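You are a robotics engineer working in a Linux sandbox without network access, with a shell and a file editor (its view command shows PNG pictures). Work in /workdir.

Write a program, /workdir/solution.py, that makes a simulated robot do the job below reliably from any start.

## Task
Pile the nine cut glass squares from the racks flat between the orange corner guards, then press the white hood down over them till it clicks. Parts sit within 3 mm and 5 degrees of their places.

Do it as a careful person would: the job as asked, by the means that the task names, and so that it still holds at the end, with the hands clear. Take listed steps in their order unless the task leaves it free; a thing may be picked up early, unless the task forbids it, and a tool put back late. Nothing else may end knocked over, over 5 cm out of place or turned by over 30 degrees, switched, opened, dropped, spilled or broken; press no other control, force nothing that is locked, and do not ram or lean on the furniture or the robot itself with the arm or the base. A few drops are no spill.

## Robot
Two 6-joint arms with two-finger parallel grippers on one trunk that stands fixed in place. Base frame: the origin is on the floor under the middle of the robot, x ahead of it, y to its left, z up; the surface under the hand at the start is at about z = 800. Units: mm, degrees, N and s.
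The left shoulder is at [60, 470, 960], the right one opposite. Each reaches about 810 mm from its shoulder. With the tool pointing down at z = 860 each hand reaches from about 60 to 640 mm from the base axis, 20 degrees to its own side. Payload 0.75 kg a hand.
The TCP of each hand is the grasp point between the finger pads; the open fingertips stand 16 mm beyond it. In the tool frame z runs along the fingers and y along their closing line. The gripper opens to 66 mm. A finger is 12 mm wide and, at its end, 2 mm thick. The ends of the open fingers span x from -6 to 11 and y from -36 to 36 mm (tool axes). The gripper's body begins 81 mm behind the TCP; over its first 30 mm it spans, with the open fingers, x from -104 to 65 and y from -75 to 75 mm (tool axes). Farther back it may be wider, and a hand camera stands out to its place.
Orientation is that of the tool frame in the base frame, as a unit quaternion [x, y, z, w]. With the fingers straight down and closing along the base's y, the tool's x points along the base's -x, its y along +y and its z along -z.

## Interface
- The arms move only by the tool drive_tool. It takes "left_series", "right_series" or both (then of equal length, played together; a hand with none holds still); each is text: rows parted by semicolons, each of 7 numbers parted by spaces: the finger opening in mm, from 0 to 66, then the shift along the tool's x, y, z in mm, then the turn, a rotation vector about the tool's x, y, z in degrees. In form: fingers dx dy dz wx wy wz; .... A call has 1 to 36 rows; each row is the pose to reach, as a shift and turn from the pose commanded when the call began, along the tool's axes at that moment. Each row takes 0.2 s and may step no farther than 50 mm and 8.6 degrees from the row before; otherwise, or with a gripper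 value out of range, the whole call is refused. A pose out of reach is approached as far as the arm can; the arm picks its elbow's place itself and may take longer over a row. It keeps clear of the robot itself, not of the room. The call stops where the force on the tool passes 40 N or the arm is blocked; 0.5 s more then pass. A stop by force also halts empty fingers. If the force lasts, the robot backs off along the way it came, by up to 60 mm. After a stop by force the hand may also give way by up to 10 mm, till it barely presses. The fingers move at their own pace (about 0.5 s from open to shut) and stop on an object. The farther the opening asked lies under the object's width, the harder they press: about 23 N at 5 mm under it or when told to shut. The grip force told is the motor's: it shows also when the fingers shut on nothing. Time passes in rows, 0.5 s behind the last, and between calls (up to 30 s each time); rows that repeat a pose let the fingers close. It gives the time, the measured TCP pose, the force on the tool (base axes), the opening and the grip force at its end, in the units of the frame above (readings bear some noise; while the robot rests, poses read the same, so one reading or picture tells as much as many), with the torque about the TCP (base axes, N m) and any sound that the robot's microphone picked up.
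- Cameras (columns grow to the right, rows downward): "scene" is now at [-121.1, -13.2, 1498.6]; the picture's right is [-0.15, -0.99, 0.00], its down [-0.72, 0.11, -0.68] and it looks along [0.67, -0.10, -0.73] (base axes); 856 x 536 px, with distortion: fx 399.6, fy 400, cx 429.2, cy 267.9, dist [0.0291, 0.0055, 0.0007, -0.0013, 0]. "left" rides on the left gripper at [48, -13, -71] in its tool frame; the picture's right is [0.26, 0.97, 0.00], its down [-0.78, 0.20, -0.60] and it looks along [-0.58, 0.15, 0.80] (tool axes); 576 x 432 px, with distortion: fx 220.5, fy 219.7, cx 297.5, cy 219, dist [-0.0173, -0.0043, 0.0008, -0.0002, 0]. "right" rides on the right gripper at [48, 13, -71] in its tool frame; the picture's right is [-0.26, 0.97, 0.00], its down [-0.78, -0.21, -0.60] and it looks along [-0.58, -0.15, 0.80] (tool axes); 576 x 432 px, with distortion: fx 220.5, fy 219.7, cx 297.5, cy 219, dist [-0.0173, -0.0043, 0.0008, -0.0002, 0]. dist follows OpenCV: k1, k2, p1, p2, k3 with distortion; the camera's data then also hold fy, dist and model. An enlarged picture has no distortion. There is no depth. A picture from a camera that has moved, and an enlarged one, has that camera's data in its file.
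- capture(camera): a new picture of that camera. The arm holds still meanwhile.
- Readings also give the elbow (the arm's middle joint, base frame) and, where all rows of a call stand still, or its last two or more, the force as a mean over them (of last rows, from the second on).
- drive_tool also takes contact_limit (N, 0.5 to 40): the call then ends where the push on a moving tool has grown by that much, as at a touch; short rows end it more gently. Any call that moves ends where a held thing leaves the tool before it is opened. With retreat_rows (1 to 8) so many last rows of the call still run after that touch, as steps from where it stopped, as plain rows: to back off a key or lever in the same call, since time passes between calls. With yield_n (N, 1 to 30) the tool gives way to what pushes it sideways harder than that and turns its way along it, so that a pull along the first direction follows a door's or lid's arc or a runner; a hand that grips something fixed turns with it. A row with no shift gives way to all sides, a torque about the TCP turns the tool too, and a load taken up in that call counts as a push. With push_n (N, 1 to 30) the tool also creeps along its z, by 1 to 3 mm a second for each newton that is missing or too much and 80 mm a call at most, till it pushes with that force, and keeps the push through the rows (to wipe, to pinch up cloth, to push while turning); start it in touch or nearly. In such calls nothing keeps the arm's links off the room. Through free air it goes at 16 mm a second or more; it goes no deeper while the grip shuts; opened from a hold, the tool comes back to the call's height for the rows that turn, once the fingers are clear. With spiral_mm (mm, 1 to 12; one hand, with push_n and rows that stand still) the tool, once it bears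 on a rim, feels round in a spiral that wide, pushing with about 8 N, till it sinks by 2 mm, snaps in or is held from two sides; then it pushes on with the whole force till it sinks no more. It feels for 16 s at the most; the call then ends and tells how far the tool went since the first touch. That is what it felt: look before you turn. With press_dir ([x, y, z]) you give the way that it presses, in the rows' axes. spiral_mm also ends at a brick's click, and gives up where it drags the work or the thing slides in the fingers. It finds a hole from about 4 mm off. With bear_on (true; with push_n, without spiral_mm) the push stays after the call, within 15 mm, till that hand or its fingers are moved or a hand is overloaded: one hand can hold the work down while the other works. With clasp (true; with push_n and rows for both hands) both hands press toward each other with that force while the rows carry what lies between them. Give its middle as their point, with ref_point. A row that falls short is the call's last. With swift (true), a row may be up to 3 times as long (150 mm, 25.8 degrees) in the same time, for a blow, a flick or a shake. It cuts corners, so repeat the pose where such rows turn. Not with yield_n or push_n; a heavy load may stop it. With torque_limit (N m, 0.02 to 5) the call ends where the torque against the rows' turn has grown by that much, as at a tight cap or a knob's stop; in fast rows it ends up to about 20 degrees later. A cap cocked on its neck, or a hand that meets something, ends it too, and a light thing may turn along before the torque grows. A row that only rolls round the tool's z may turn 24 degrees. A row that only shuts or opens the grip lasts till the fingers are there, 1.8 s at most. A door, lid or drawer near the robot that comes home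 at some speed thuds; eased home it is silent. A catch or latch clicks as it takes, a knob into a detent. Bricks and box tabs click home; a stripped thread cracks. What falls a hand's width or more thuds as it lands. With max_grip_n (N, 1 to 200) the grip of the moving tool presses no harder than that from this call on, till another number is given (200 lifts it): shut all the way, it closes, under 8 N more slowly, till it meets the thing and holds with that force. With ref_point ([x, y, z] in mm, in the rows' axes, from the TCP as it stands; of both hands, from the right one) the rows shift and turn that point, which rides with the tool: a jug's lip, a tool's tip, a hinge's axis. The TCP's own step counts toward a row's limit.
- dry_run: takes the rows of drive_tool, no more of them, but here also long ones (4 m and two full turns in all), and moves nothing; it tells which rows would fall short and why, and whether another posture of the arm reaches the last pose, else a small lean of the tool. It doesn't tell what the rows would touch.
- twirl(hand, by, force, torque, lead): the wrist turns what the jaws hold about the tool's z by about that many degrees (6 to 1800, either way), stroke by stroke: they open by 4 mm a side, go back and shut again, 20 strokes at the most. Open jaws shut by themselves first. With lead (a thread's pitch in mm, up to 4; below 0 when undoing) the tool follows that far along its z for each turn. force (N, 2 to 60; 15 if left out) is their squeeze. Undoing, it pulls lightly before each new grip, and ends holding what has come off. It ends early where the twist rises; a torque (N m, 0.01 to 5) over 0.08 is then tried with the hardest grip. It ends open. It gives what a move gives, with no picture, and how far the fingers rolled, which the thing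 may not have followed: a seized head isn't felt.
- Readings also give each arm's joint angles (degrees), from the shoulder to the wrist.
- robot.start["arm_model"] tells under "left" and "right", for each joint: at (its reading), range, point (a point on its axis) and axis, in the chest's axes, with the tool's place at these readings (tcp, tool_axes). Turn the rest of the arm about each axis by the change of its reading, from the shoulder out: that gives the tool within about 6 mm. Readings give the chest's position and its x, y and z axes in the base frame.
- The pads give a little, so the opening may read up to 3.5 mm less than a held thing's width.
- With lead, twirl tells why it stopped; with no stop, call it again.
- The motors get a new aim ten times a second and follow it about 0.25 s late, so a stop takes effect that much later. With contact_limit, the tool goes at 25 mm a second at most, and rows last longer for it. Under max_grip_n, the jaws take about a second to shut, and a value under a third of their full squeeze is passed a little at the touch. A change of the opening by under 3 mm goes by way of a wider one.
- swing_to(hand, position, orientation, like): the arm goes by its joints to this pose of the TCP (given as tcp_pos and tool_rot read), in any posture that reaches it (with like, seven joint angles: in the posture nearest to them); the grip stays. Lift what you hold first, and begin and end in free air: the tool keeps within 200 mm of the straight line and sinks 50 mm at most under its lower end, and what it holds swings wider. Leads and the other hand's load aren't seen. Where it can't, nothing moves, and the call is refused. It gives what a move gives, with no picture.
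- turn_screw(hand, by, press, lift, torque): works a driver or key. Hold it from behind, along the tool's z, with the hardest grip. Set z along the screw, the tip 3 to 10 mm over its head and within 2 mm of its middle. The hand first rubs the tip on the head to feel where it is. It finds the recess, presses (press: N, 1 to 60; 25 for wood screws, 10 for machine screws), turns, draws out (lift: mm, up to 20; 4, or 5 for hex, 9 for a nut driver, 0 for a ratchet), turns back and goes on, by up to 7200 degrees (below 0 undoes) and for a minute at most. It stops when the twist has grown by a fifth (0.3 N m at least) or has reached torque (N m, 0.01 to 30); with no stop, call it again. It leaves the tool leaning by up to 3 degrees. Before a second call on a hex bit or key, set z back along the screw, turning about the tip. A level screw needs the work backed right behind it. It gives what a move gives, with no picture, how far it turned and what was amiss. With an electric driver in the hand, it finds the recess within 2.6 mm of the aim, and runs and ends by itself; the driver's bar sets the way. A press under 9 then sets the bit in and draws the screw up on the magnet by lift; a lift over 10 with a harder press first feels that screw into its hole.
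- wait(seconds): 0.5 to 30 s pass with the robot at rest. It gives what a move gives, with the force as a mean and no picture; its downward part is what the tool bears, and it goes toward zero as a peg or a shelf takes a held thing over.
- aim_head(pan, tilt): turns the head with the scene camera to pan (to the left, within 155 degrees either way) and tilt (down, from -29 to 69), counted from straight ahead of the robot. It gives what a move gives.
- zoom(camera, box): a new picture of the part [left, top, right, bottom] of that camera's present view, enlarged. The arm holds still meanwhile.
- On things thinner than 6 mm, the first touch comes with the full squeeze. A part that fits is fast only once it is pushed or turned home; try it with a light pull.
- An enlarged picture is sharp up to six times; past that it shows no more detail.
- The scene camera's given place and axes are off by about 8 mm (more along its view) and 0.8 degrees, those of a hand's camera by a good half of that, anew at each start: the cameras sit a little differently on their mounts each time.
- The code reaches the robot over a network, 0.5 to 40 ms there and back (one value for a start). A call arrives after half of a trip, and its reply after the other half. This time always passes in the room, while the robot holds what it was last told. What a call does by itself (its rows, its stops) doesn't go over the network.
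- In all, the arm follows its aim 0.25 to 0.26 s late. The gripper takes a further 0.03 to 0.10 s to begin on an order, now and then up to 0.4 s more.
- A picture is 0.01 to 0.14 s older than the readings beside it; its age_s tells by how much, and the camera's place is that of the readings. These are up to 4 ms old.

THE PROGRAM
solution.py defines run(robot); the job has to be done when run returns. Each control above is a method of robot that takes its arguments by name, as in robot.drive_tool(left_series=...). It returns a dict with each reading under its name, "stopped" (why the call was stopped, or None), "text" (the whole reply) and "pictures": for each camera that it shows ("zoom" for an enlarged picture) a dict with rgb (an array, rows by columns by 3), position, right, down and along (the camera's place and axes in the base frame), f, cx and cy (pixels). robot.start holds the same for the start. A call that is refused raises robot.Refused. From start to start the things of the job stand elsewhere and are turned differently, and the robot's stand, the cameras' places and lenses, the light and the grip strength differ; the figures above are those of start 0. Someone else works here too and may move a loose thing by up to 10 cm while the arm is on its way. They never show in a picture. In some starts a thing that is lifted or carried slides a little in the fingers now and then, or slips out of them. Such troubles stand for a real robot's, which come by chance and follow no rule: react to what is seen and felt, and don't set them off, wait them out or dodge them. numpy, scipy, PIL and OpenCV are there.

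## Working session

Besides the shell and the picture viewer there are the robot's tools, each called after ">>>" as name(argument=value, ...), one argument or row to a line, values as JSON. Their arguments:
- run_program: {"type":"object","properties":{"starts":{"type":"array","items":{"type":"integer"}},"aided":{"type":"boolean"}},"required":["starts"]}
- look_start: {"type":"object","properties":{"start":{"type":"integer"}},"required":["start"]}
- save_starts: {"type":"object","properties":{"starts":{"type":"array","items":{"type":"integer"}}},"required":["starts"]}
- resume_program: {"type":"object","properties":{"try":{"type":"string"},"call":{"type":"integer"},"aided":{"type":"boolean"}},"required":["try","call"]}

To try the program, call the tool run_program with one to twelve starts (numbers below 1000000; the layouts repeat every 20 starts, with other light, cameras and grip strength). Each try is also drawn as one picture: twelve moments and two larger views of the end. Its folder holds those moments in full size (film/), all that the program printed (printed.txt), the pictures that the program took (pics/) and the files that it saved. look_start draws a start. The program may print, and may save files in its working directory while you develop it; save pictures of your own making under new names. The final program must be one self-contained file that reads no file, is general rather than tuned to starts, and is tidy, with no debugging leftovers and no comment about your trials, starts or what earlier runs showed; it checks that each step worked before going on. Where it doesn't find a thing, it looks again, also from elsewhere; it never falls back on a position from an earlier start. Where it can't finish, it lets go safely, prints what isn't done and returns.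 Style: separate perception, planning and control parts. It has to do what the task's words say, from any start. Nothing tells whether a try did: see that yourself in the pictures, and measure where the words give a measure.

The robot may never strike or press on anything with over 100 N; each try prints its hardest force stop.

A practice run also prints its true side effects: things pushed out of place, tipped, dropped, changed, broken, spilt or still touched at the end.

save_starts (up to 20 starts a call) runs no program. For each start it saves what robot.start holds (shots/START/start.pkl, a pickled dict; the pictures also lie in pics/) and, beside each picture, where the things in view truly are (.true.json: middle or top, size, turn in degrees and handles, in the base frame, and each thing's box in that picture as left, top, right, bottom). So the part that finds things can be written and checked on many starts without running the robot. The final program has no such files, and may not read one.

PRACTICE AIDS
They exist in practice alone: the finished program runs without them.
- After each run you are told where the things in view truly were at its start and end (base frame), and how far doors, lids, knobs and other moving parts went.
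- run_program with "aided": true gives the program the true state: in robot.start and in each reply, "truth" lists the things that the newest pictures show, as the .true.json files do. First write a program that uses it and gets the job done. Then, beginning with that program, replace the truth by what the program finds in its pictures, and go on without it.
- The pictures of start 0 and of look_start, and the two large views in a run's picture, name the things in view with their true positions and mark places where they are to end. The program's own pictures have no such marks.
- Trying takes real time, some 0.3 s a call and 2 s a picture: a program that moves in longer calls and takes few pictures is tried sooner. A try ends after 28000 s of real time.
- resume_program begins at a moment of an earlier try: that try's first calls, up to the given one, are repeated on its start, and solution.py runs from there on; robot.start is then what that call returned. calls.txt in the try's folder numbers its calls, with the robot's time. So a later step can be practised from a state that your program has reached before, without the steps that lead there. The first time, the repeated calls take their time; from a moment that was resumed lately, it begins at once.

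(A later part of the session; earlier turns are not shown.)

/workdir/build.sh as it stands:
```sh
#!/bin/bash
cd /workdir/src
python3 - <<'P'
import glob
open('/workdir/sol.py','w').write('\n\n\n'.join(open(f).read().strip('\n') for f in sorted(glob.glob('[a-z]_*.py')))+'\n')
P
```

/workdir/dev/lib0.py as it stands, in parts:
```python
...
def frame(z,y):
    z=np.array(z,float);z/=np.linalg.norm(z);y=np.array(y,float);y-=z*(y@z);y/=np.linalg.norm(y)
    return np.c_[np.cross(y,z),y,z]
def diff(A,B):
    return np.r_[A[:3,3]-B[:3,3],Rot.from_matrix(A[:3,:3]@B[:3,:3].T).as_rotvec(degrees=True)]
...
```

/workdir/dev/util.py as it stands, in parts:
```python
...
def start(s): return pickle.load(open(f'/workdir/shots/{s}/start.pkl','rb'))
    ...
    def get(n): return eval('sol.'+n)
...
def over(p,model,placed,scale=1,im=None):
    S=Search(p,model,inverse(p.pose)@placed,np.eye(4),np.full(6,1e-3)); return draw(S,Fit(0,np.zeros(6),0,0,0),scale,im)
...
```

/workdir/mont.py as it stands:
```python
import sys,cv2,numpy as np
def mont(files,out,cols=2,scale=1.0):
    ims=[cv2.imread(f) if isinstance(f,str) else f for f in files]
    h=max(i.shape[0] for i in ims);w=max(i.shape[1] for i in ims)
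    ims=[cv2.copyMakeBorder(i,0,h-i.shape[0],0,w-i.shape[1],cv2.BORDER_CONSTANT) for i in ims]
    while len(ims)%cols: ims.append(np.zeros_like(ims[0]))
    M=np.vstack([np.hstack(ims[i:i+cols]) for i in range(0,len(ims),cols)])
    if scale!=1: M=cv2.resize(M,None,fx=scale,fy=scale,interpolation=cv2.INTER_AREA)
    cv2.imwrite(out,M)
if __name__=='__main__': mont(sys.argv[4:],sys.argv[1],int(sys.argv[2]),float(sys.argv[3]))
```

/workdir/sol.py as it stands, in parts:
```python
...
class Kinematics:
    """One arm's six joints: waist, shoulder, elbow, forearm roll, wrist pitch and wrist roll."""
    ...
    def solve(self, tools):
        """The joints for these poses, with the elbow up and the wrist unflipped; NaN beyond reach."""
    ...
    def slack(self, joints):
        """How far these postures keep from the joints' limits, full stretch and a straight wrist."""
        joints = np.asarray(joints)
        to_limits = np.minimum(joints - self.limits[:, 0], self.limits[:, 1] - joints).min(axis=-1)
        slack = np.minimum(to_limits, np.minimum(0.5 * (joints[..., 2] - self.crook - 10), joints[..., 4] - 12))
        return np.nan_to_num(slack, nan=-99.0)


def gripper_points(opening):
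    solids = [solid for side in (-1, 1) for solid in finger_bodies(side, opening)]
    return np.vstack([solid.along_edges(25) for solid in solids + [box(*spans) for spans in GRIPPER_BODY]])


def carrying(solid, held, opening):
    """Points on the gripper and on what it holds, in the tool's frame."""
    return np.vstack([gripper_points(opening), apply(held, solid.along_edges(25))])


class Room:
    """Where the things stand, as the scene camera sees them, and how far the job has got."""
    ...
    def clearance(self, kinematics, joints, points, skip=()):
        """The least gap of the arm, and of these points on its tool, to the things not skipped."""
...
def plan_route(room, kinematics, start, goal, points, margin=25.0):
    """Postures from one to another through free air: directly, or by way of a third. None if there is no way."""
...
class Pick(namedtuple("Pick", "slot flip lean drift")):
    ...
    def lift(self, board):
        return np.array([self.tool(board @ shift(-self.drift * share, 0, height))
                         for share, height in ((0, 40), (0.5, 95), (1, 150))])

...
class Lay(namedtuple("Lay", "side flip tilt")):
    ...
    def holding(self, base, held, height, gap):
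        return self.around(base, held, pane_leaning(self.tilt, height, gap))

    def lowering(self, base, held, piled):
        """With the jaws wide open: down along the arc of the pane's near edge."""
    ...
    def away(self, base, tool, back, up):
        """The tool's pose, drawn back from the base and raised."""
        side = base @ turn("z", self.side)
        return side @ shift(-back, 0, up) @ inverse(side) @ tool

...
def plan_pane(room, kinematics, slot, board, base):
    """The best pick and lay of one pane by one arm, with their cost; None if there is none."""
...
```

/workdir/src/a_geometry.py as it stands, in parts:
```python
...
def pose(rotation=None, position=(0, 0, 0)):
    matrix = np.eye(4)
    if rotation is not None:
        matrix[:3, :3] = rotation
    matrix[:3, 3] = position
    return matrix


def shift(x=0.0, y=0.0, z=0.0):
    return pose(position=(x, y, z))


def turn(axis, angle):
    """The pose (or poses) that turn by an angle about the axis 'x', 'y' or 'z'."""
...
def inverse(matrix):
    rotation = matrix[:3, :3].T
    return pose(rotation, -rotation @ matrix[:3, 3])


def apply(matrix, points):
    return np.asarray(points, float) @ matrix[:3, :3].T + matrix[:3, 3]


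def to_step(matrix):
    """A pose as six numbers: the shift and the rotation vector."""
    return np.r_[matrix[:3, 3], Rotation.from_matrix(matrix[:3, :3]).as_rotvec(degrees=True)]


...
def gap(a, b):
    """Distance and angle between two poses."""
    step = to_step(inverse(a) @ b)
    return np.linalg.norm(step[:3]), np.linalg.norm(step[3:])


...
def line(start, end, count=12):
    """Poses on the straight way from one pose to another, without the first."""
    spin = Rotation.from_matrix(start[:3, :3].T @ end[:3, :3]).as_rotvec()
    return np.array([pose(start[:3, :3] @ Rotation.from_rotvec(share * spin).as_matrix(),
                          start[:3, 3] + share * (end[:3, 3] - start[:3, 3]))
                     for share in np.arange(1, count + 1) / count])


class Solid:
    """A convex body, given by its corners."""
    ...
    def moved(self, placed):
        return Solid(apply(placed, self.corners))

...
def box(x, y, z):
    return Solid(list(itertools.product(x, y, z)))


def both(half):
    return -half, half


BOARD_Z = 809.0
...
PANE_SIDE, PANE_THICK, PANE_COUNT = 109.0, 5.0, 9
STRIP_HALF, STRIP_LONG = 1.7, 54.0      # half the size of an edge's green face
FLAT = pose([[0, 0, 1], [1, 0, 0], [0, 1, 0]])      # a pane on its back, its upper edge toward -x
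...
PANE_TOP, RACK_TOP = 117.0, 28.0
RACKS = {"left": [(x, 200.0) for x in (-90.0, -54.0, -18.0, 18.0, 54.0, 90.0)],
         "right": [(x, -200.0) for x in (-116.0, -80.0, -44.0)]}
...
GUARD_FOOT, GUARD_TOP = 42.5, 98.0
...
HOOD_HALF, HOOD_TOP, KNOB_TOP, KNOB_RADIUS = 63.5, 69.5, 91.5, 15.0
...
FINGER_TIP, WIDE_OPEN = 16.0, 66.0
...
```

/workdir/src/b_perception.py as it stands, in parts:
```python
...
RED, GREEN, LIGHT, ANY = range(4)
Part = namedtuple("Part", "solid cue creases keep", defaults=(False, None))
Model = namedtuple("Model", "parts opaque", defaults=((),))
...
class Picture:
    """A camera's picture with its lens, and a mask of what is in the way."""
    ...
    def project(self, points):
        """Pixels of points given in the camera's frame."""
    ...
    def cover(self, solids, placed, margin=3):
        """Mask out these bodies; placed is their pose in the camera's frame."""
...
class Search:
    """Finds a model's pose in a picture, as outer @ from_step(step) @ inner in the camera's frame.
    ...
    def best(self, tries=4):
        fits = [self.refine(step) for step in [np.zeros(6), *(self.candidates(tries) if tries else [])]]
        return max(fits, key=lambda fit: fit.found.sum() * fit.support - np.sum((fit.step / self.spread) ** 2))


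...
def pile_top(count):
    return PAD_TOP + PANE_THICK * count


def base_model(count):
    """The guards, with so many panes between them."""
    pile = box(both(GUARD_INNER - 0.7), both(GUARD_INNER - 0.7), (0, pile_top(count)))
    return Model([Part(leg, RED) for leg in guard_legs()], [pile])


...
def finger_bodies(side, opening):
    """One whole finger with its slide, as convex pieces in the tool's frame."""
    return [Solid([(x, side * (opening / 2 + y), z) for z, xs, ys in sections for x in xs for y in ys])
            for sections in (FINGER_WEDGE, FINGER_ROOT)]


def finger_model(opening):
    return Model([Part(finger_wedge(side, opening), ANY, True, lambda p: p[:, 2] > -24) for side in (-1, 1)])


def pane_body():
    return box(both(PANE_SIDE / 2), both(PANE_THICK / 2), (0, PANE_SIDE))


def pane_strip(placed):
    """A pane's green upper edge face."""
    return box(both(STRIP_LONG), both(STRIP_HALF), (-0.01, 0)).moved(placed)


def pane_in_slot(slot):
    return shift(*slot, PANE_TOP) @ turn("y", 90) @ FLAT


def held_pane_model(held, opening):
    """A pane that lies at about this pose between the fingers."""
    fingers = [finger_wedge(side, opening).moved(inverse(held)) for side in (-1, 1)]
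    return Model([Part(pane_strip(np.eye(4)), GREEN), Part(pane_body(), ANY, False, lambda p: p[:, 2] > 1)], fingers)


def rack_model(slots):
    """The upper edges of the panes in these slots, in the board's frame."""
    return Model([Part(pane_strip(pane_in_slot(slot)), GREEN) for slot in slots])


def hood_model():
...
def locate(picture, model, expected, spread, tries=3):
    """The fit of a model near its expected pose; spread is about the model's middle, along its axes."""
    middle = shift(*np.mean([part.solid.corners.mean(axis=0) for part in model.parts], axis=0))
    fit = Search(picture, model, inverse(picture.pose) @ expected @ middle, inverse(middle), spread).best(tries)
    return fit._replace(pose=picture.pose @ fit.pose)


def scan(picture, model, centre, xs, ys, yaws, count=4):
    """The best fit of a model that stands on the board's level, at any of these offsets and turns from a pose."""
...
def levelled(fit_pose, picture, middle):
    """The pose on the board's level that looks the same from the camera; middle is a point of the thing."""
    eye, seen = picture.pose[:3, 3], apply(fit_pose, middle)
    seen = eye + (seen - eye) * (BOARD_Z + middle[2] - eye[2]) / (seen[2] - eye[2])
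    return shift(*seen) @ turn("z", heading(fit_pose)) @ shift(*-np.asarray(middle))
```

View /workdir/pics/m.png

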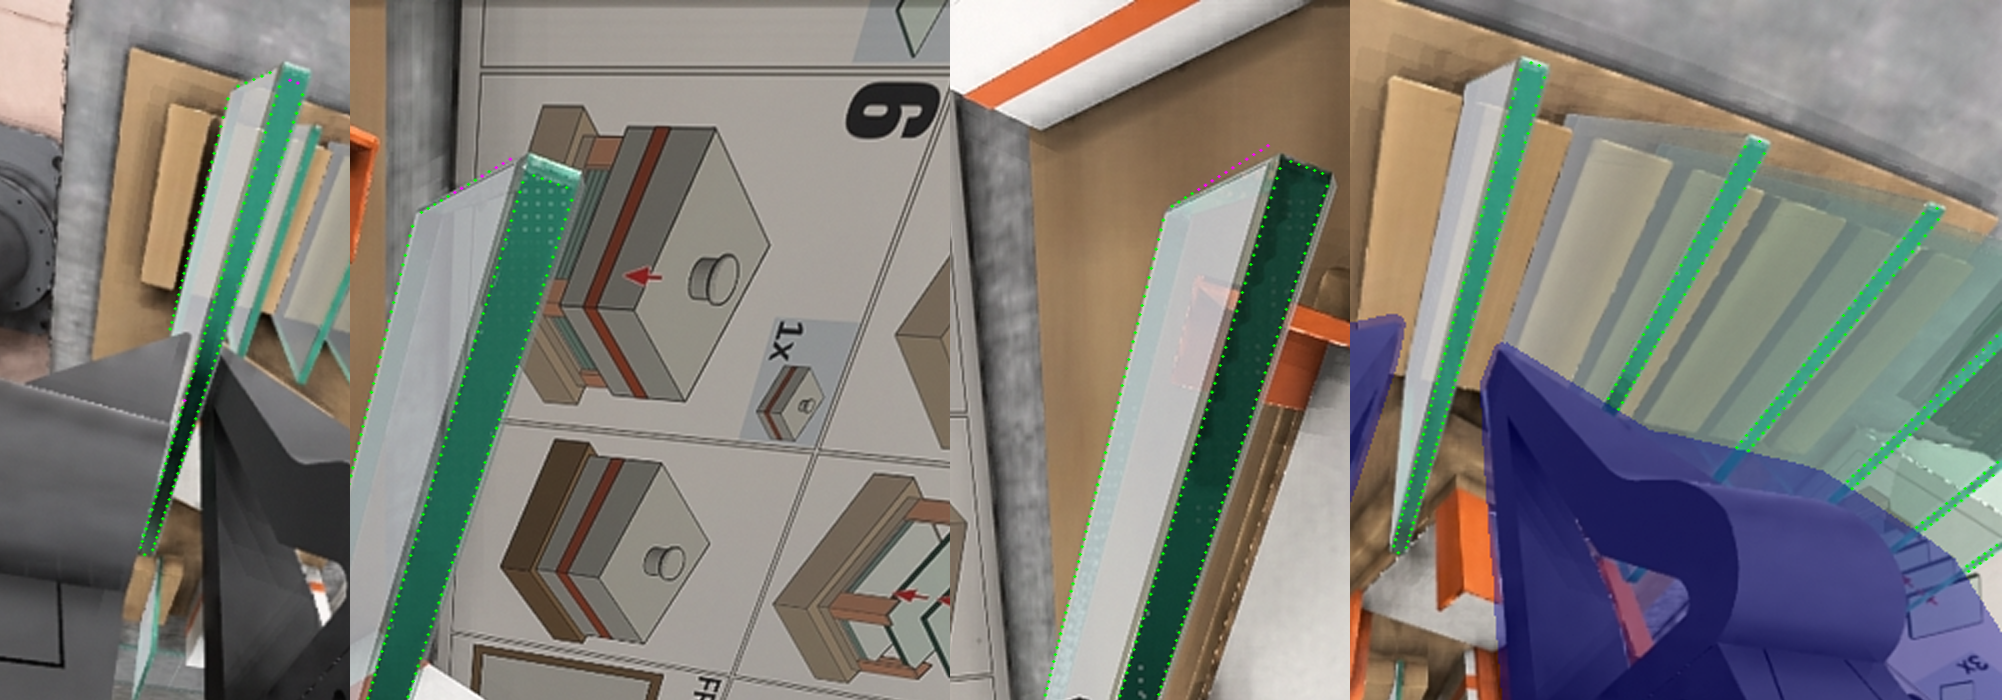

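```bash
cd /workdir; python3 - <<'P'
s=open('src/a_geometry.py').read()
i=s.index('STRIP_HALF, STRIP_LONG'); j=s.index('\n',i)
s=s[:i]+'ARRIS = 0.75                                        # the bevel round its green edge faces'+s[j:]
open('src/a_geometry.py','w').write(s)
s=open('src/b_perception.py').read()
old=s[s.index('def pane_body'):s.index('def pane_in_slot')]
new='''def pane_body():
    half = np.array([PANE_SIDE, PANE_THICK, PANE_SIDE]) / 2
    return Solid([sign * (half - ARRIS * (1 - face)) + (0, 0, PANE_SIDE / 2)
                  for sign in itertools.product((-1, 1), repeat=3) for face in np.eye(3)])


def pane_strip(placed):
    """A pane's green upper edge face."""
    return box(both(PANE_SIDE / 2 - ARRIS / 2), both(PANE_THICK / 2 - ARRIS), (-0.01, 0)).moved(placed)


'''
s=s.replace(old,new)
s=s.replace('''    return Model([Part(pane_strip(np.eye(4)), GREEN), Part(pane_body(), ANY, False, lambda p: p[:, 2] > 1)], fingers)
''','''    at_ends = lambda p: np.abs(p[:, 0]) > PANE_SIDE / 2 - ARRIS - 0.01
    return Model([Part(pane_strip(np.eye(4)), GREEN, False, lambda p: ~at_ends(p)),
                  Part(pane_body(), ANY, False, lambda p: at_ends(p) | (p[:, 2] > 1))], fingers)
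''')
s+='''

def window(picture, points, pad=0.12):
    """The part of a camera's view, in its proportions, that holds these points."""
    pixels = np.clip(picture.project(apply(inverse(picture.pose), points)), 0, picture.size)
    low, high = pixels.min(axis=0), pixels.max(axis=0)
    size = picture.size * np.clip(np.max((high - low) / picture.size) * (1 + 2 * pad), 1 / 6, 1)
    corner = np.clip((low + high - size) / 2, 0, picture.size - size)
    return [int(round(value)) for value in (*corner, *(corner + size))]


def outline(placed, half, top):
    """The corners of an upright square thing."""
    return apply(placed, box(both(half), both(half), (0, top)).corners)
'''
open('src/b_perception.py','w').write(s)
P
cat > src/d_control.py <<'P'
# =============================================================================
# Control
# =============================================================================

class Trouble(Exception):
    """A step did not work."""


class Arm:
    """Moves one arm along paths of postures, and makes up for its joints' friction.

    Each joint rests behind its aim by a lag that depends on the way it last turned. The lags are learnt as it goes.
    """

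    FAST, GENTLE, SLOW = 130.0, 50.0, 25.0      # mm a second
    ROW_TIME, MOST_ROWS = 0.2, 32

    def __init__(self, robot, hand):
        self.robot, self.hand = robot, hand
        self.kinematics = Kinematics(robot.start, hand)
        self.lags = np.array([[-0.2, -1.8, -0.8, -0.2, -0.2, -0.2], [0.2, 0.0, 0.15, 0.2, 0.2, 0.2]])
        self.asked_opening = WIDE_OPEN
        self.read(robot.start)
        self.aim, self.aim_known = self.pose, False

    def read(self, reply):
        self.reply = reply
        self.pose = pose(Rotation.from_quat(reply[self.hand + "_tool_rot"]).as_matrix(), reply[self.hand + "_tcp_pos"])
        self.joints = self.kinematics.solve(self.pose)
        self.opening = reply[self.hand + "_opening"]

    def swing(self, tool):
        """Go to a pose in free air by the robot's own means; from then on the aim is known."""
        try:
            reply = self.robot.swing_to(hand=self.hand, position=tool[:3, 3].tolist(),
                                        orientation=Rotation.from_matrix(tool[:3, :3]).as_quat().tolist(),
                                        like=np.insert(self.kinematics.solve(tool), 2, 0).tolist())
        except self.robot.Refused:
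            return False
        self.read(reply)
        self.aim, self.aim_known = (self.pose, False) if reply["stopped"] else (tool, True)
        return self.aim_known

    def send(self, aims, **options):
        rows = (" ".join(f"{value:.2f}" for value in (self.asked_opening, *to_step(inverse(self.aim) @ aim))) for aim in aims)
        self.read(self.robot.drive_tool(**{self.hand + "_series": "; ".join(rows)}, **options))
        self.aim = aims[-1]
        if self.reply["stopped"]:
            self.aim, self.aim_known = self.kinematics.tool(self.joints + self.lags.mean(axis=0)), False
            raise Trouble(f"the {self.hand} arm was stopped: {self.reply['stopped']}")

    def follow(self, postures, speed, free=True):
        """Go through these postures. In free air, what is left of the way at the end corrects the lags."""
        path = np.vstack([self.joints, postures])
        if np.isnan(path).any():
            raise Trouble(f"a pose is out of the {self.hand} arm's reach")
        tools = self.kinematics.tool(path)
        way = np.cumsum([0] + [max(far, 4.5 * angle) + 1e-6 for far, angle in map(gap, tools, tools[1:])])
        pieces = int(way[-1] / (speed * self.ROW_TIME * (self.MOST_ROWS - 3))) + 1
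        count = int(way[-1] / pieces / (speed * self.ROW_TIME)) + 3
        pace = np.minimum(1, np.minimum(np.arange(count) + 0.5, np.arange(count)[::-1] + 0.5) / 2)
        for piece in range(pieces):
            marks = way[-1] * (piece + np.cumsum(pace) / pace.sum()) / pieces
            rows = np.column_stack([np.interp(marks, way, joint) for joint in path.T])
            self.push_through(rows, free)

    def push_through(self, rows, free):
        sides, side = [], np.zeros(6)
        for change in np.diff(np.vstack([self.joints, rows]), axis=0):
            side = np.clip(side + change / 0.12, -1, 1)
            sides.append(side)
        middle, band = self.lags.mean(axis=0), (self.lags[1] - self.lags[0]) / 2
        aims = rows + middle + band * np.array(sides)
        self.send(self.kinematics.tool(np.vstack([aims, aims[-1], rows[-1] + middle])))
        if free:
            left = np.clip(rows[-1] - self.joints, -0.8, 0.8)
            self.lags += 0.6 * left * [side < -0.7, side > 0.7]
            self.lags = self.lags.mean(axis=0) + np.outer((-1, 1), np.maximum((self.lags[1] - self.lags[0]) / 2, 0.08))

    def through(self, tools, speed, free=True):
        """Go straight from pose to pose."""
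        poses = np.concatenate([line(a, b, 6) for a, b in zip([self.pose, *tools], tools)])
        self.follow(self.kinematics.solve(poses), speed, free)

    def miss(self, goal, points):
        """How far these points on the tool are from where the goal puts them; height counts half."""
        return np.linalg.norm((apply(goal, points) - apply(self.pose, points)) * (1, 1, 0.5), axis=1).max()

    def settle(self, goal, points, tolerance, speed=GENTLE):
        for _ in range(6):
            if self.miss(goal, points) <= tolerance:
                break
            self.through([goal], speed)
        return self.miss(goal, points)

    def grip(self, opening):
        self.asked_opening = opening
        self.send([self.aim])


class HandCamera:
    """A gripper's camera. Its true place on the gripper is found from how the fingers show in it."""

    def __init__(self, robot, arm):
        self.robot, self.arm = robot, arm
        picture = Picture(robot.start["pictures"][arm.hand])
        self.given = inverse(arm.pose) @ picture.pose
        self.mount = inverse(Search(picture, finger_model(arm.opening), inverse(self.given), np.eye(4),
                                    (4, 3, 5, 0.4, 0.4, 0.4)).best().pose)
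        self.lens = picture

    def look(self, points=None):
        """A picture, enlarged on these points if any, and the tool's pose."""
        if points is None:
            picture = Picture(self.robot.capture(camera=self.arm.hand)["pictures"][self.arm.hand])
        else:
            self.lens.pose = self.arm.pose @ self.mount
            picture = Picture(self.robot.zoom(camera=self.arm.hand, box=window(self.lens, points))["pictures"]["zoom"])
        tool = picture.pose @ inverse(self.given)
        picture.pose = tool @ self.mount
        return picture, tool

    def hide(self, picture, solids=()):
        """Mask the fingers, and these bodies in the tool's frame."""
        fingers = [body for side in (-1, 1) for body in finger_bodies(side, self.arm.opening)]
        picture.cover(fingers + list(solids), inverse(self.mount))


class Job:
    def __init__(self, robot):
        self.robot = robot
        self.arms = {hand: Arm(robot, hand) for hand in RACKS}
        self.cameras = {hand: HandCamera(robot, arm) for hand, arm in self.arms.items()}
        self.room = None
        self.seen = {}

    # ---- Looking round -------------------------------------------------------

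    def parking(self, arm):
        return shift(300, -520 * arm.kinematics.sense, 1150) @ turn("y", 180)

    def scene_zoom(self, points):
        return Picture(self.robot.zoom(camera="scene", box=window(self.scene, points, 0.05))["pictures"]["zoom"])

    def survey(self):
        self.robot.aim_head(pan=0, tilt=47)
        self.scene = Picture(self.robot.capture(camera="scene")["pictures"]["scene"])
        picture = self.scene_zoom(box((250, 620), (-340, 380), (BOARD_Z, BOARD_Z + PANE_TOP)).corners)
        fit = scan(picture, rack_model(RACKS["left"] + RACKS["right"]), shift(430, 20, BOARD_Z),
                   np.arange(-130, 131, 4), np.arange(-200, 201, 12), np.arange(-8, 8.1, 1))
        board = levelled(fit.pose, picture, (0, 0, PANE_TOP))
        picture = self.scene_zoom(apply(board, box((-130, 190), (-140, 140), (0, GUARD_TOP)).corners))
        fit = scan(picture, base_model(0), board, np.arange(-130, 171, 5), np.arange(-130, 131, 5), np.arange(-45, 45, 6))
        base = levelled(fit.pose, picture, (0, 0, 70))
        picture = self.scene_zoom(apply(board, box((-40, 190), (-320, -60), (0, KNOB_TOP)).corners))
        fit = scan(picture, hood_model(), board @ shift(70, -190), np.arange(-110, 111, 5), np.arange(-130, 131, 5), np.arange(-45, 45, 6))
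        hood = levelled(fit.pose, picture, (0, 0, 45))
        self.room = Room(board, base, hood)

    def believed(self, arm, name):
        """A thing's pose in terms of this arm's readings: as its camera last saw it, else as surveyed."""
        return self.seen.get((arm.hand, name), getattr(self.room, name))

    def sight(self, arm, name, picture, model, spreads):
        """Find a thing in a hand camera's picture, searching ever wider."""
        for spread in spreads:
            fit = locate(picture, model, self.believed(arm, name), spread, 1 if spread[0] < 5 else 6)
            if fit.support > 0.6 and fit.found.sum() > 40:
                self.seen[arm.hand, name] = fit.pose
                return fit.pose
        raise Trouble(f"the {arm.hand} hand's camera does not show the {name}")

    NEAR, FAR = (3, 3, 3, 0.7, 0.7, 1), (15, 15, 10, 3, 3, 3)

    # ---- Moving --------------------------------------------------------------

    def travel(self, arm, tool, points):
        route = plan_route(self.room, arm.kinematics, arm.joints, arm.kinematics.solve(tool), points)
        if route is None:
            raise Trouble(f"there is no free way for the {arm.hand} arm")
        arm.follow(route, arm.FAST)

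    # ---- The panes -----------------------------------------------------------

    def take_pane(self, arm, pick, rack):
        camera, model = self.cameras[arm.hand], rack_model(self.room.racked[rack])
        tips = [(x, 0, FINGER_TIP) for x in both(20)]
        if (arm.hand, "board") not in self.seen:
            self.travel(arm, pick.tool(self.believed(arm, "board"), 110), gripper_points(WIDE_OPEN))
            picture, _ = camera.look()
            camera.hide(picture)
            self.sight(arm, "board", picture, model, [self.FAR])
        self.travel(arm, pick.tool(self.believed(arm, "board"), 50), gripper_points(WIDE_OPEN))
        arm.grip(pick.OPENING)
        picture, _ = camera.look()
        camera.hide(picture)
        board = self.sight(arm, "board", picture, model, [self.NEAR, (8, 8, 8, 2, 2, 2)])
        arm.settle(pick.tool(board, 32), tips, 2.0)
        arm.settle(pick.tool(board), tips, 1.2)
        arm.grip(0)
        if not 2 < arm.opening < 7:
            raise Trouble("the fingers shut on no pane")
        self.room.racked[rack].remove(pick.slot)
        arm.through(pick.lift(board), arm.GENTLE)

    def see_pane_and_base(self, arm, held, spreads):
        camera = self.cameras[arm.hand]
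        picture, tool = camera.look()
        fit = locate(picture, held_pane_model(held, arm.opening), tool @ held, (4, 0.5, 4, 0.7, 3, 0.7))
        held = inverse(tool) @ fit.pose
        camera.hide(picture, [pane_body().moved(held)])
        return held, self.sight(arm, "base", picture, base_model(self.room.piled), spreads)

    def lay_pane(self, arm, lay, held):
        piled = self.room.piled
        base = self.believed(arm, "base")
        self.travel(arm, lay.holding(base, held, lay.ABOVE, 15), carrying(pane_body(), held, PANE_THICK))
        held, base = self.see_pane_and_base(arm, held, [self.FAR])
        for _ in range(4):
            corners = apply(held, [(x, 0, PANE_SIDE) for x in both(PANE_SIDE / 2)])
            arm.settle(lay.holding(base, held, lay.ENTRY, 4), corners, 1.0)
            held, base = self.see_pane_and_base(arm, held, [self.NEAR, self.FAR])
            if arm.miss(lay.holding(base, held, lay.ENTRY, 4), corners) < 1.8:
                break
        arm.through([lay.holding(base, held, pile_top(piled) + 4, 3), lay.holding(base, held, pile_top(piled), 0.5)], arm.SLOW, False)
        self.see_pane_and_base(arm, held, [self.NEAR, self.FAR])
        arm.grip(WIDE_OPEN)
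        arc = lay.lowering(base, held, piled)
        arm.through(arc, arm.GENTLE, False)
        arm.through([lay.away(base, arc[-1], lay.PULL, 0)], arm.SLOW / 2, False)
        arm.through([lay.away(base, arc[-1], lay.PULL, 110)], arm.GENTLE)
        self.room.piled += 1

    def pile_panes(self):
        for rack in RACKS:
            arm = self.arms[rack]
            while self.room.racked[rack]:
                _, pick, lay = plan_pane(self.room, arm.kinematics, self.room.racked[rack][0],
                                         self.believed(arm, "board"), self.believed(arm, "base"))
                self.take_pane(arm, pick, rack)
                self.lay_pane(arm, lay, pick.held)
            self.travel(arm, self.parking(arm), gripper_points(WIDE_OPEN))

    def do(self):
        for arm in self.arms.values():
            arm.swing(self.parking(arm))
        self.survey()
        self.pile_panes()


def run(robot):
    Job(robot).do()
P
./build.sh
cat > dev/wrap.py <<'P'
import sys,time,pickle,traceback; sys.path.insert(0,'/workdir'); sys.path.insert(0,'/workdir/dev')
import sol
from sol import *
from util import over
LOG=open('log.txt','w'); N=[0]; FITS=[]
def log(*a): print(*a,file=LOG,flush=True)
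def v(x,d=1): return '['+' '.join('%.*f'%(d,a) for a in x)+']'
def wrapped(owner,name,after,before=None):
    f=getattr(owner,name)
    def g(*a,**k):
        c=before(*a,**k) if before else None
        r=f(*a,**k); after(r,c,*a,**k); return r
    setattr(owner,name,g)
class Spy:
    def __init__(s,r): s._r=r; s.start=r.start; s.Refused=r.Refused; s.n=0; s.truth=r.start.get('truth'); s.time=0
    def __getattr__(s,name):
        f=getattr(s._r,name)
        def g(**k):
            s.n+=1; N[0]=s.n; r=f(**k); s.time=r.get('time',s.time)
            if r.get('truth') and r.get('pictures'): s.truth=r['truth']
            if r.get('stopped'): log(s.n,name,'STOP',r['stopped'])
            for key in r:
                if 'sound' in key or 'hear' in key: log(s.n,name,key,r[key])
            return r
        return g
def kind(m): return {8:'base' if m.parts[0].cue==RED else 'rack',2:'pane' if m.parts[1:] and m.parts[1].cue==ANY else 'rack',5:'hood' if m.parts[0].cue!=GREEN else 'rack'}.get(len(m.parts),'rack' if m.parts[0].cue==GREEN else 'base')
def after_locate(fit,t,picture,model,expected,spread,*a,**k):
    if sys._getframe(2).f_code.co_name=='scan': return
    note(kind(model),fit,picture,model,t,expected,spread)
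def note(name,fit,picture,model,t,expected=None,spread=None):
    log(N[0],name,v(fit.step),'sup %.2f'%fit.support,fit.found.tolist(),'sd',v(np.sqrt(np.diag(fit.doubt))),'%.1fs'%(time.time()-t))
    cv2.imwrite('o%03d_%s.jpg'%(N[0],name),over(picture,model,fit.pose))
    FITS.append((N[0],name,picture.pose,fit.pose,expected,spread,np.packbits(picture.clear),JOB[0].room.piled if JOB[0].room else 0))
wrapped(sol,'locate',after_locate,lambda *a,**k:time.time())
wrapped(sol,'scan',lambda fit,t,picture,model,*a,**k:note('scan'+kind(model),fit,picture,model,t),lambda *a,**k:time.time())
wrapped(sol,'plan_pane',lambda r,t,*a,**k:log('PLAN',r and (round(float(r[0]),1),*r[1:]),'%.1fs'%(time.time()-t)),lambda *a,**k:time.time())
wrapped(Arm,'settle',lambda r,n,arm,goal,points,tol,*a,**k:log(N[0],'settle',N[0]-n,'moves, miss %.1f'%r),lambda *a,**k:N[0])
wrapped(Arm,'through',lambda r,n,arm,tools,speed,free=True:free or log(N[0],'contact move, off',v(arm.pose[:3,3]-tools[-1][:3,3]),'%.1f deg'%gap(arm.pose,tools[-1])[1]))
wrapped(Arm,'grip',lambda r,n,arm,o:log(N[0],'grip',o,arm.opening))
JOB=[None]; _init=Job.__init__
def init(s,robot): JOB[0]=s; s.room=None; _init(s,robot)
Job.__init__=init
def go(robot,fn=None):
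    try: (fn or sol.run)(Spy(robot))
    except Exception: log(traceback.format_exc()[-900:]); print('crashed')
    pickle.dump(FITS,open('fits.pkl','wb'))
P
cat > solution.py <<'P'
import sys; sys.path.insert(0,'/workdir/dev')
from wrap import *
def extra(r,c,arm,*a,**k):
    if sys._getframe(2).f_code.co_name=='lay_pane' and JOB[0].room.piled<2: arm.robot.capture(camera=arm.hand); JOB[0].scene_zoom(outline(JOB[0].room.base,100,150))
wrapped(Arm,'through',extra); wrapped(Arm,'grip',extra)
def check(r,c,job,arm,*a):
    job.cameras[arm.hand].look()
wrapped(Job,'lay_pane',check)
def run(robot): go(robot)
P
```

```text
(no output)
```

>>> run_program(
  starts=[11],
  aided=true,
)

```text
start 11: the program ran to its end; ended at 55 s after 31 calls; force stops 0; side effects: pile square0 is still touched; picture: runs/014_start11/film.png
truly, at the start (base frame, mm): square packing base middle [357.0, 78.0, 858.0], turned -108.0 degrees; cut glass square middle [289.0, 262.0, 871.0], turned -90.0 degrees; cut glass square middle [325.0, 262.0, 871.0], turned -90.0 degrees; cut glass square middle [361.0, 262.0, 871.0], turned -90.0 degrees; cut glass square middle [397.0, 262.0, 871.0], turned -90.0 degrees; cut glass square middle [433.0, 262.0, 871.0], turned -90.0 degrees; cut glass square middle [469.0, 262.0, 871.0], turned -90.0 degrees; cut glass square middle [263.0, -138.0, 871.0], turned -90.0 degrees; cut glass square middle [299.0, -138.0, 871.0], turned -90.0 degrees; cut glass square middle [335.0, -138.0, 871.0], turned -90.0 degrees; white packing hood middle [456.0, -117.0, 855.0], turned 14.0 degrees; packing board middle [379.0, 62.0, 818.0], turned -90.0 degrees; top square of the stack middle [625.0, 315.0, 973.0], turned -89.0 degrees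; stacked glass square middle [627.0, 315.0, 968.0], turned -90.0 degrees; stacked glass square middle [624.0, 317.0, 963.0], turned -90.0 degrees; stacked glass square middle [624.0, 316.0, 958.0], turned -90.0 degrees
truly, at the end (base frame, mm): square packing base middle [357.0, 78.0, 858.0], turned -108.0 degrees; cut glass square middle [382.0, 69.0, 906.0], turned -108.0 degrees; cut glass square middle [325.0, 262.0, 871.0], turned -90.0 degrees; cut glass square middle [361.0, 262.0, 871.0], turned -90.0 degrees; cut glass square middle [397.0, 262.0, 871.0], turned -90.0 degrees; cut glass square middle [433.0, 262.0, 871.0], turned -90.0 degrees; cut glass square middle [469.0, 262.0, 871.0], turned -90.0 degrees; cut glass square middle [263.0, -138.0, 871.0], turned -90.0 degrees; cut glass square middle [299.0, -138.0, 871.0], turned -90.0 degrees; cut glass square middle [335.0, -138.0, 871.0], turned -90.0 degrees; white packing hood middle [456.0, -117.0, 855.0], turned 14.0 degrees; packing board middle [379.0, 62.0, 818.0], turned -90.0 degrees; single glass square middle [258.0, -517.0, 802.0], turned -83.0 degrees; stacked glass square middle [622.0, 315.0, 938.0], turned -89.0 degrees; stacked glass square middle [622.0, 315.0, 923.0], turned -89.0 degrees; leaflet middle [694.0, -49.0, 933.0], turned -100.0 degrees
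crashed
```

```bash
cd /workdir; d=$(ls -d runs/* | tail -1); echo $d; head -70 $d/log.txt
```

```text
runs/014_start11
5 scanrack [2.0 0.0 -2.2 0.2 0.8 0.0] sup 0.97 [54, 52, 50, 48, 46, 38, 53, 50, 47] sd [2.8 6.0 3.4 0.4 0.4 0.3] 1.9s
6 scanbase [-8.9 -7.7 -12.8 -0.2 0.7 2.6] sup 0.93 [19, 29, 21, 18, 24, 31, 21, 16] sd [0.6 0.3 0.9 0.2 0.3 0.1] 1.9s
7 scanhood [10.6 -3.0 -12.8 0.1 -0.1 -1.2] sup 0.75 [232, 0, 97, 54, 0] sd [0.4 0.2 0.4 0.1 0.1 0.1] 1.5s
PLAN (0.6, Pick(slot=(-90.0, 200.0), flip=0, lean=0, drift=0), Lay(side=0, flip=0, tilt=60)) 1.4s
9 rack [7.9 11.0 2.7 0.8 -2.1 0.1] sup 0.97 [78, 78, 78, 70, 75, 58] sd [0.2 0.3 0.3 0.3 0.2 0.2] 1.6s
11 grip 24.0 24.1
12 rack [-2.1 -1.4 -0.2 -0.0 -0.1 -0.5] sup 1.00 [102, 67, 69, 76, 64, 40] sd [0.1 0.2 0.1 0.2 0.1 0.1] 0.2s
13 settle 1 moves, miss 1.1
14 settle 1 moves, miss 0.5
15 grip 0 4.6
18 pane [-0.2 -0.1 -0.1 0.6 0.2 0.2] sup 0.96 [93, 49] sd [0.2 0.2 0.9 0.1 0.2 0.1] 0.7s
18 base [3.6 1.1 2.6 1.4 -2.2 -0.3] sup 0.84 [8, 4, 0, 11, 11, 7, 8, 14] sd [0.2 0.3 1.0 0.9 0.5 0.2] 1.1s
19 settle 1 moves, miss 0.5
20 pane [0.0 -0.0 0.0 0.2 0.1 -0.0] sup 0.96 [94, 49] sd [0.2 0.2 0.9 0.1 0.2 0.1] 0.6s
20 base [-2.0 -1.0 1.5 -0.1 -0.1 -0.3] sup 0.72 [7, 3, 0, 10, 14, 2, 8, 12] sd [0.3 0.2 0.9 0.5 0.5 0.2] 0.2s
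26 settle 6 moves, miss 0.8
27 pane [0.0 -0.0 0.0 0.2 0.1 -0.0] sup 0.95 [95, 48] sd [0.2 0.2 0.9 0.1 0.2 0.1] 0.7s
27 base [-0.3 -0.2 -0.3 -0.2 0.2 0.0] sup 0.68 [10, 2, 0, 10, 12, 2, 8, 12] sd [0.3 0.3 0.8 0.5 0.5 0.2] 0.2s
28 contact move, off [-0.5 -0.5 2.7] 0.4 deg
31 pane [0.1 0.0 0.1 0.4 0.2 0.1] sup 0.99 [93, 55] sd [0.2 0.2 0.9 0.2 0.2 0.1] 0.6s
31 base [-2.1 -1.2 -1.4 -0.3 -0.4 -0.5] sup 0.80 [0, 0, 0, 12, 20, 4, 1, 0] sd [0.2 0.1 1.2 0.4 0.4 0.2] 0.1s
31 base [-2.3 -1.3 -1.9 -0.6 -0.5 -0.4] sup 0.83 [0, 0, 0, 13, 20, 4, 1, 0] sd [0.2 0.1 1.1 0.5 0.4 0.1] 1.1s
~~~~~~~~~~^^
  File "/workdir/sol.py", line 972, in do
    self.pile_panes()
    ~~~~~~~~~~~~~~~^^
  File "/workdir/sol.py", line 965, in pile_panes
    self.lay_pane(arm, lay, pick.held)
    ~~~~~~~~~~~~~^^^^^^^^^^^^^^^^^^^^^
  File "/workdir/dev/wrap.py", line 12, in g
    r=f(*a,**k); after(r,c,*a,**k); return r
  File "/workdir/sol.py", line 950, in lay_pane
    self.see_pane_and_base(arm, held, [self.NEAR, self.FAR])
    ~~~~~~~~~~~~~~~~~~~~~~^^^^^^^^^^^^^^^^^^^^^^^^^^^^^^^^^^
  File "/workdir/sol.py", line 936, in see_pane_and_base
    return held, self.sight(arm, "base", picture, base_model(self.room.piled), spreads)
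                 ~~~~~~~~~~^^^^^^^^^^^^^^^^^^^^^^^^^^^^^^^^^^^^^^^^^^^^^^^^^^^^^^^^^^^^
  File "/workdir/sol.py", line 895, in sight
    raise Trouble(f"the {arm.hand} hand's camera does not show the {name}")
sol.Trouble: the left hand's camera does not show the base
```

```bash
cd /workdir; d=runs/014_start11; ls $d $d/pics | tr '\n' ' '; python3 mont.py pics/m.png 3 1 $d/o018_base.jpg $d/o020_base.jpg $d/o031_base.jpg $d/pics/030_zoom.png $d/o006_scanbase.jpg $d/o007_scanhood.jpg
```

```text
runs/014_start11: calls.txt film film.png fits.pkl log.txt o005_scanrack.jpg o006_scanbase.jpg o007_scanhood.jpg o009_rack.jpg o012_rack.jpg o018_base.jpg o018_pane.jpg o020_base.jpg o020_pane.jpg o027_base.jpg o027_pane.jpg o031_base.jpg o031_pane.jpg pics printed.txt solution.py  runs/014_start11/pics: 000_left.json 000_left.png 000_right.json 000_right.png 000_scene.json 000_scene.png 005_scene.json 005_scene.png 006_zoom.json 006_zoom.png 007_zoom.json 007_zoom.png 008_zoom.json 008_zoom.png 011_left.json 011_left.png 014_left.json 014_left.png 022_left.json 022_left.png 025_left.json 025_left.png 033_left.json 033_left.png 036_left.json 036_left.png 037_zoom.json 037_zoom.png 038_left.json 038_left.png [ WARN:0@0.024] global loadsave.cpp:275 findDecoder imread_('runs/014_start11/pics/030_zoom.png'): can't open/read file: check file path/integrity
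Traceback (most recent call last):
  File "/workdir/mont.py", line 10, in <module>
    if __name__=='__main__': mont(sys.argv[4:],sys.argv[1],int(sys.argv[2]),float(sys.argv[3]))
                             ~~~~^^^^^^^^^^^^^^^^^^^^^^^^^^^^^^^^^^^^^^^^^^^^^^^^^^^^^^^^^^^^^^
  File "/workdir/mont.py", line 4, in mont
    h=max(i.shape[0] for i in ims);w=max(i.shape[1] for i in ims)
  File "/workdir/mont.py", line 4, in <genexpr>
    h=max(i.shape[0] for i in ims);w=max(i.shape[1] for i in ims)
          ^^^^^^^
AttributeError: 'NoneType' object has no attribute 'shape'
```

View /workdir/pics/m.png

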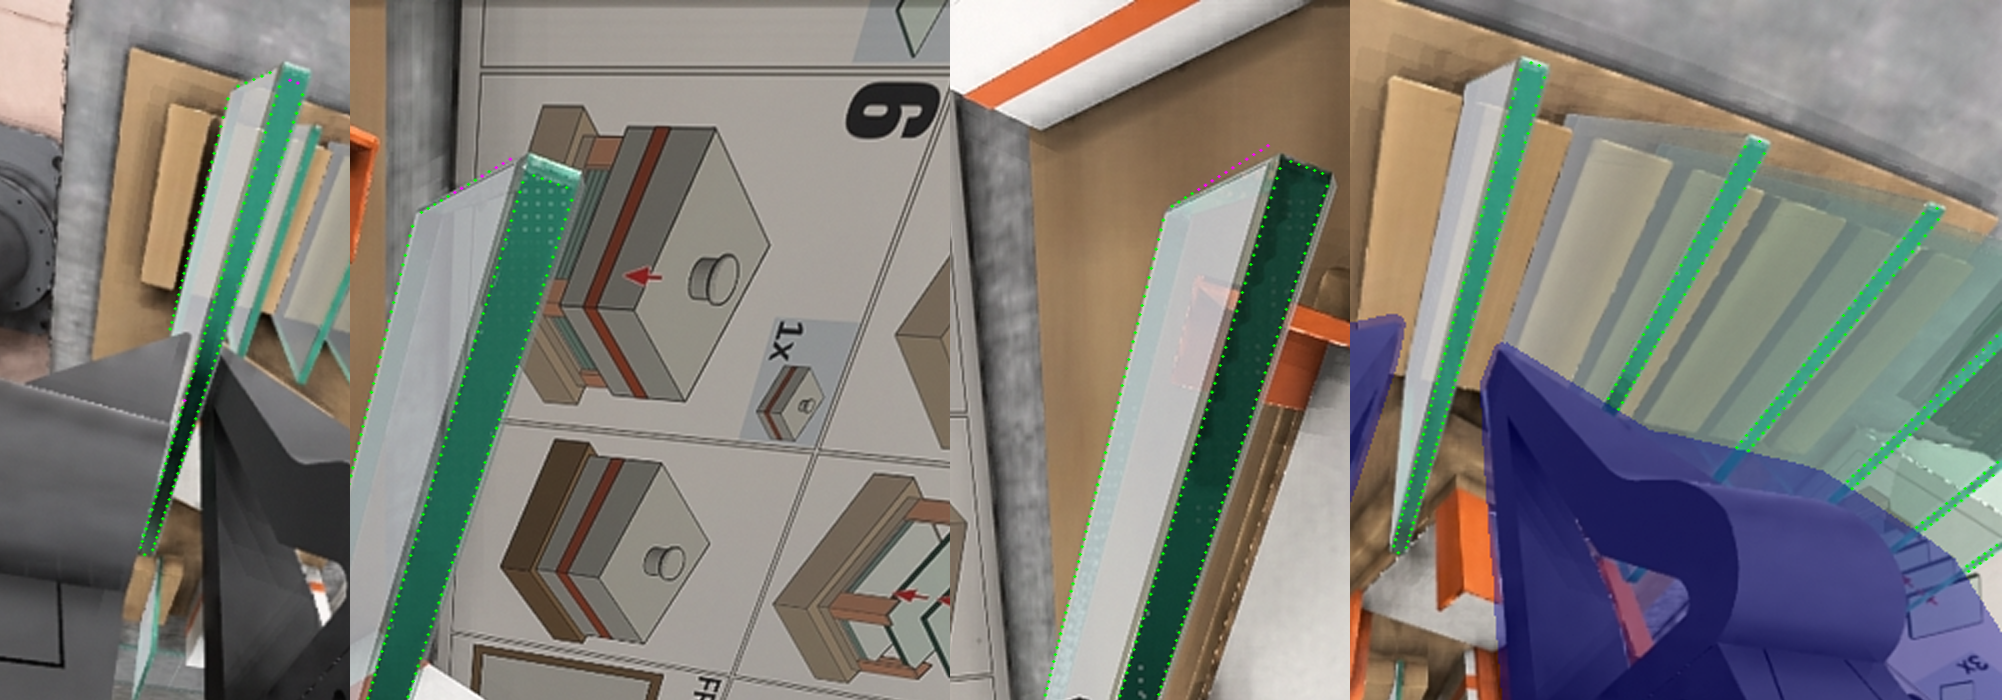

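```bash
cd /workdir; d=runs/014_start11; python3 mont.py pics/m.png 3 0.75 $d/o018_base.jpg $d/o020_base.jpg $d/o031_base.jpg $d/pics/037_zoom.png $d/o006_scanbase.jpg $d/o007_scanhood.jpg
```

```text
(no output)
```

View /workdir/pics/m.png

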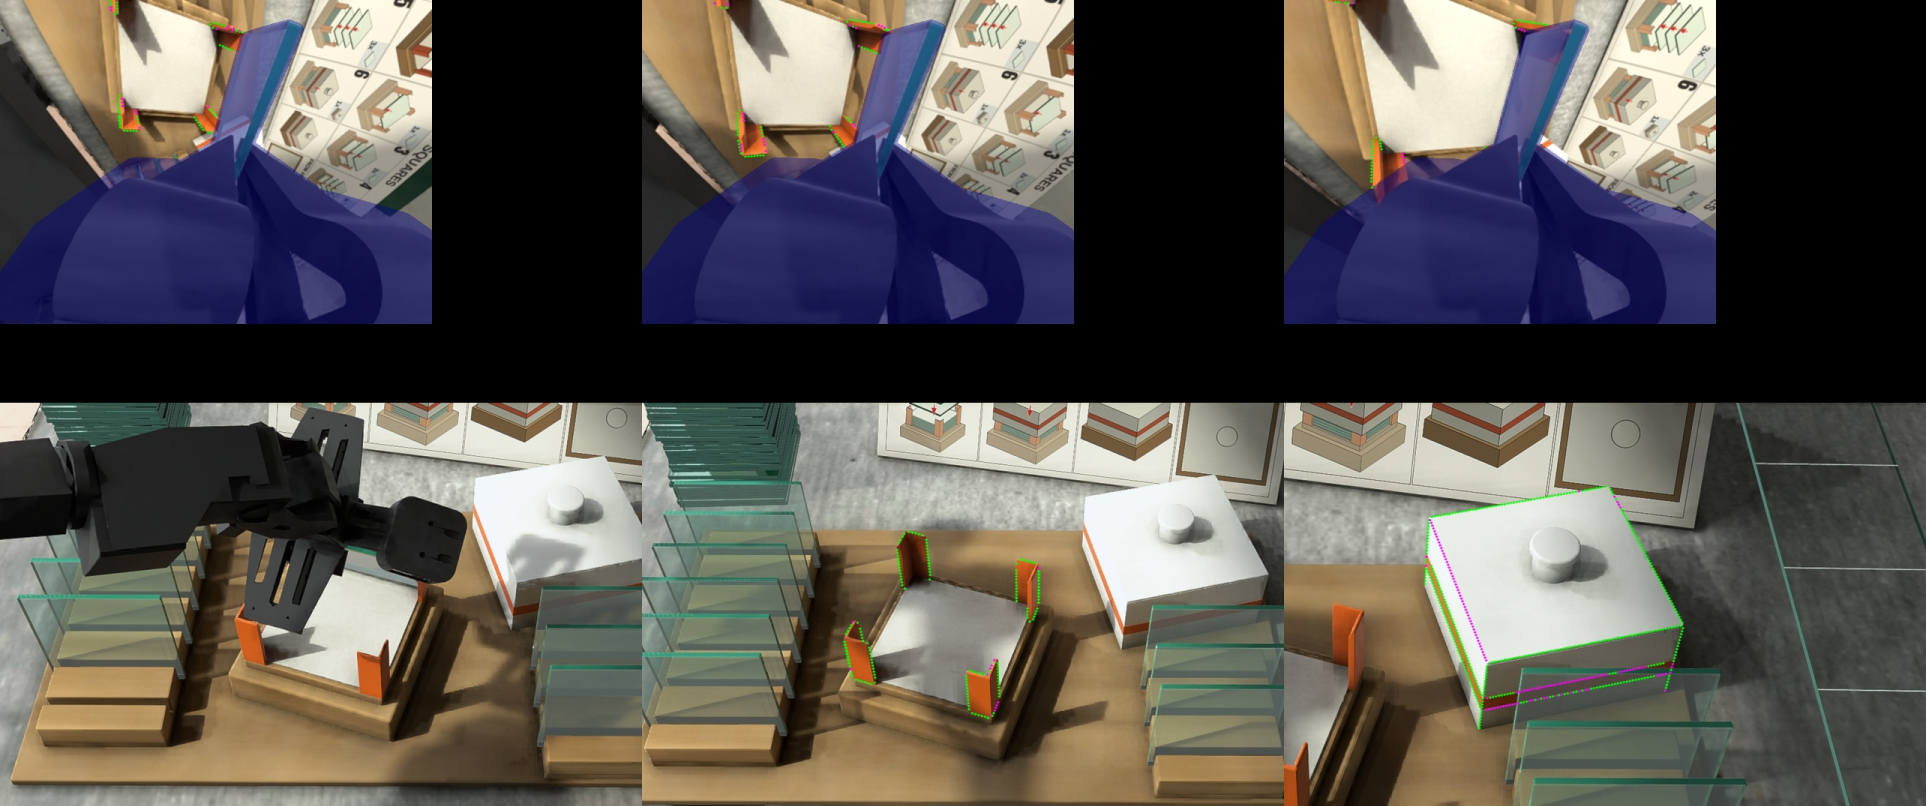

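```bash
cd /workdir; cat > solution.py <<'P'
import sys; sys.path.insert(0,'/workdir/dev')
from wrap import *
def main(robot):
    J=Job(robot); out=[]
    for arm in J.arms.values(): arm.swing(J.parking(arm))
    J.survey(); rnd=np.random.default_rng(1); G=gripper_points(66)
    for h,arm in J.arms.items():
        cam=J.cameras[h]; n=0
        while n<16:
            T=shift(*apply(J.room.base,(0,0,70)))@turn('z',rnd.uniform(0,360))@turn('y',180-rnd.uniform(0,50))@turn('z',rnd.uniform(0,360))@shift(-35,0,-rnd.uniform(120,150))
            q=arm.kinematics.solve(T)
            if arm.kinematics.slack(q)<8 or J.room.clearance(arm.kinematics,q,G)<35: continue
            try: J.travel(arm,T,G)
            except Trouble: continue
            n+=1
            for d in ((0,) if n%4 else (1,-1)):
                if d: arm.follow([q-3*d,q],50)
                p,tool=cam.look(outline(J.room.base,65,100)); cam.hide(p)
                f=locate(p,base_model(0),J.room.base,(12,12,10,3,3,3),6)
                out.append((h,d,tool,inverse(p.pose)@f.pose,cam.mount,f.support,f.doubt,arm.joints.copy()))
        J.travel(arm,J.parking(arm),G)
    pickle.dump((out,robot.start['truth'],J.room),open('out.pkl','wb'))
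def run(robot): go(robot,main)
P
```

```text
(no output)
```

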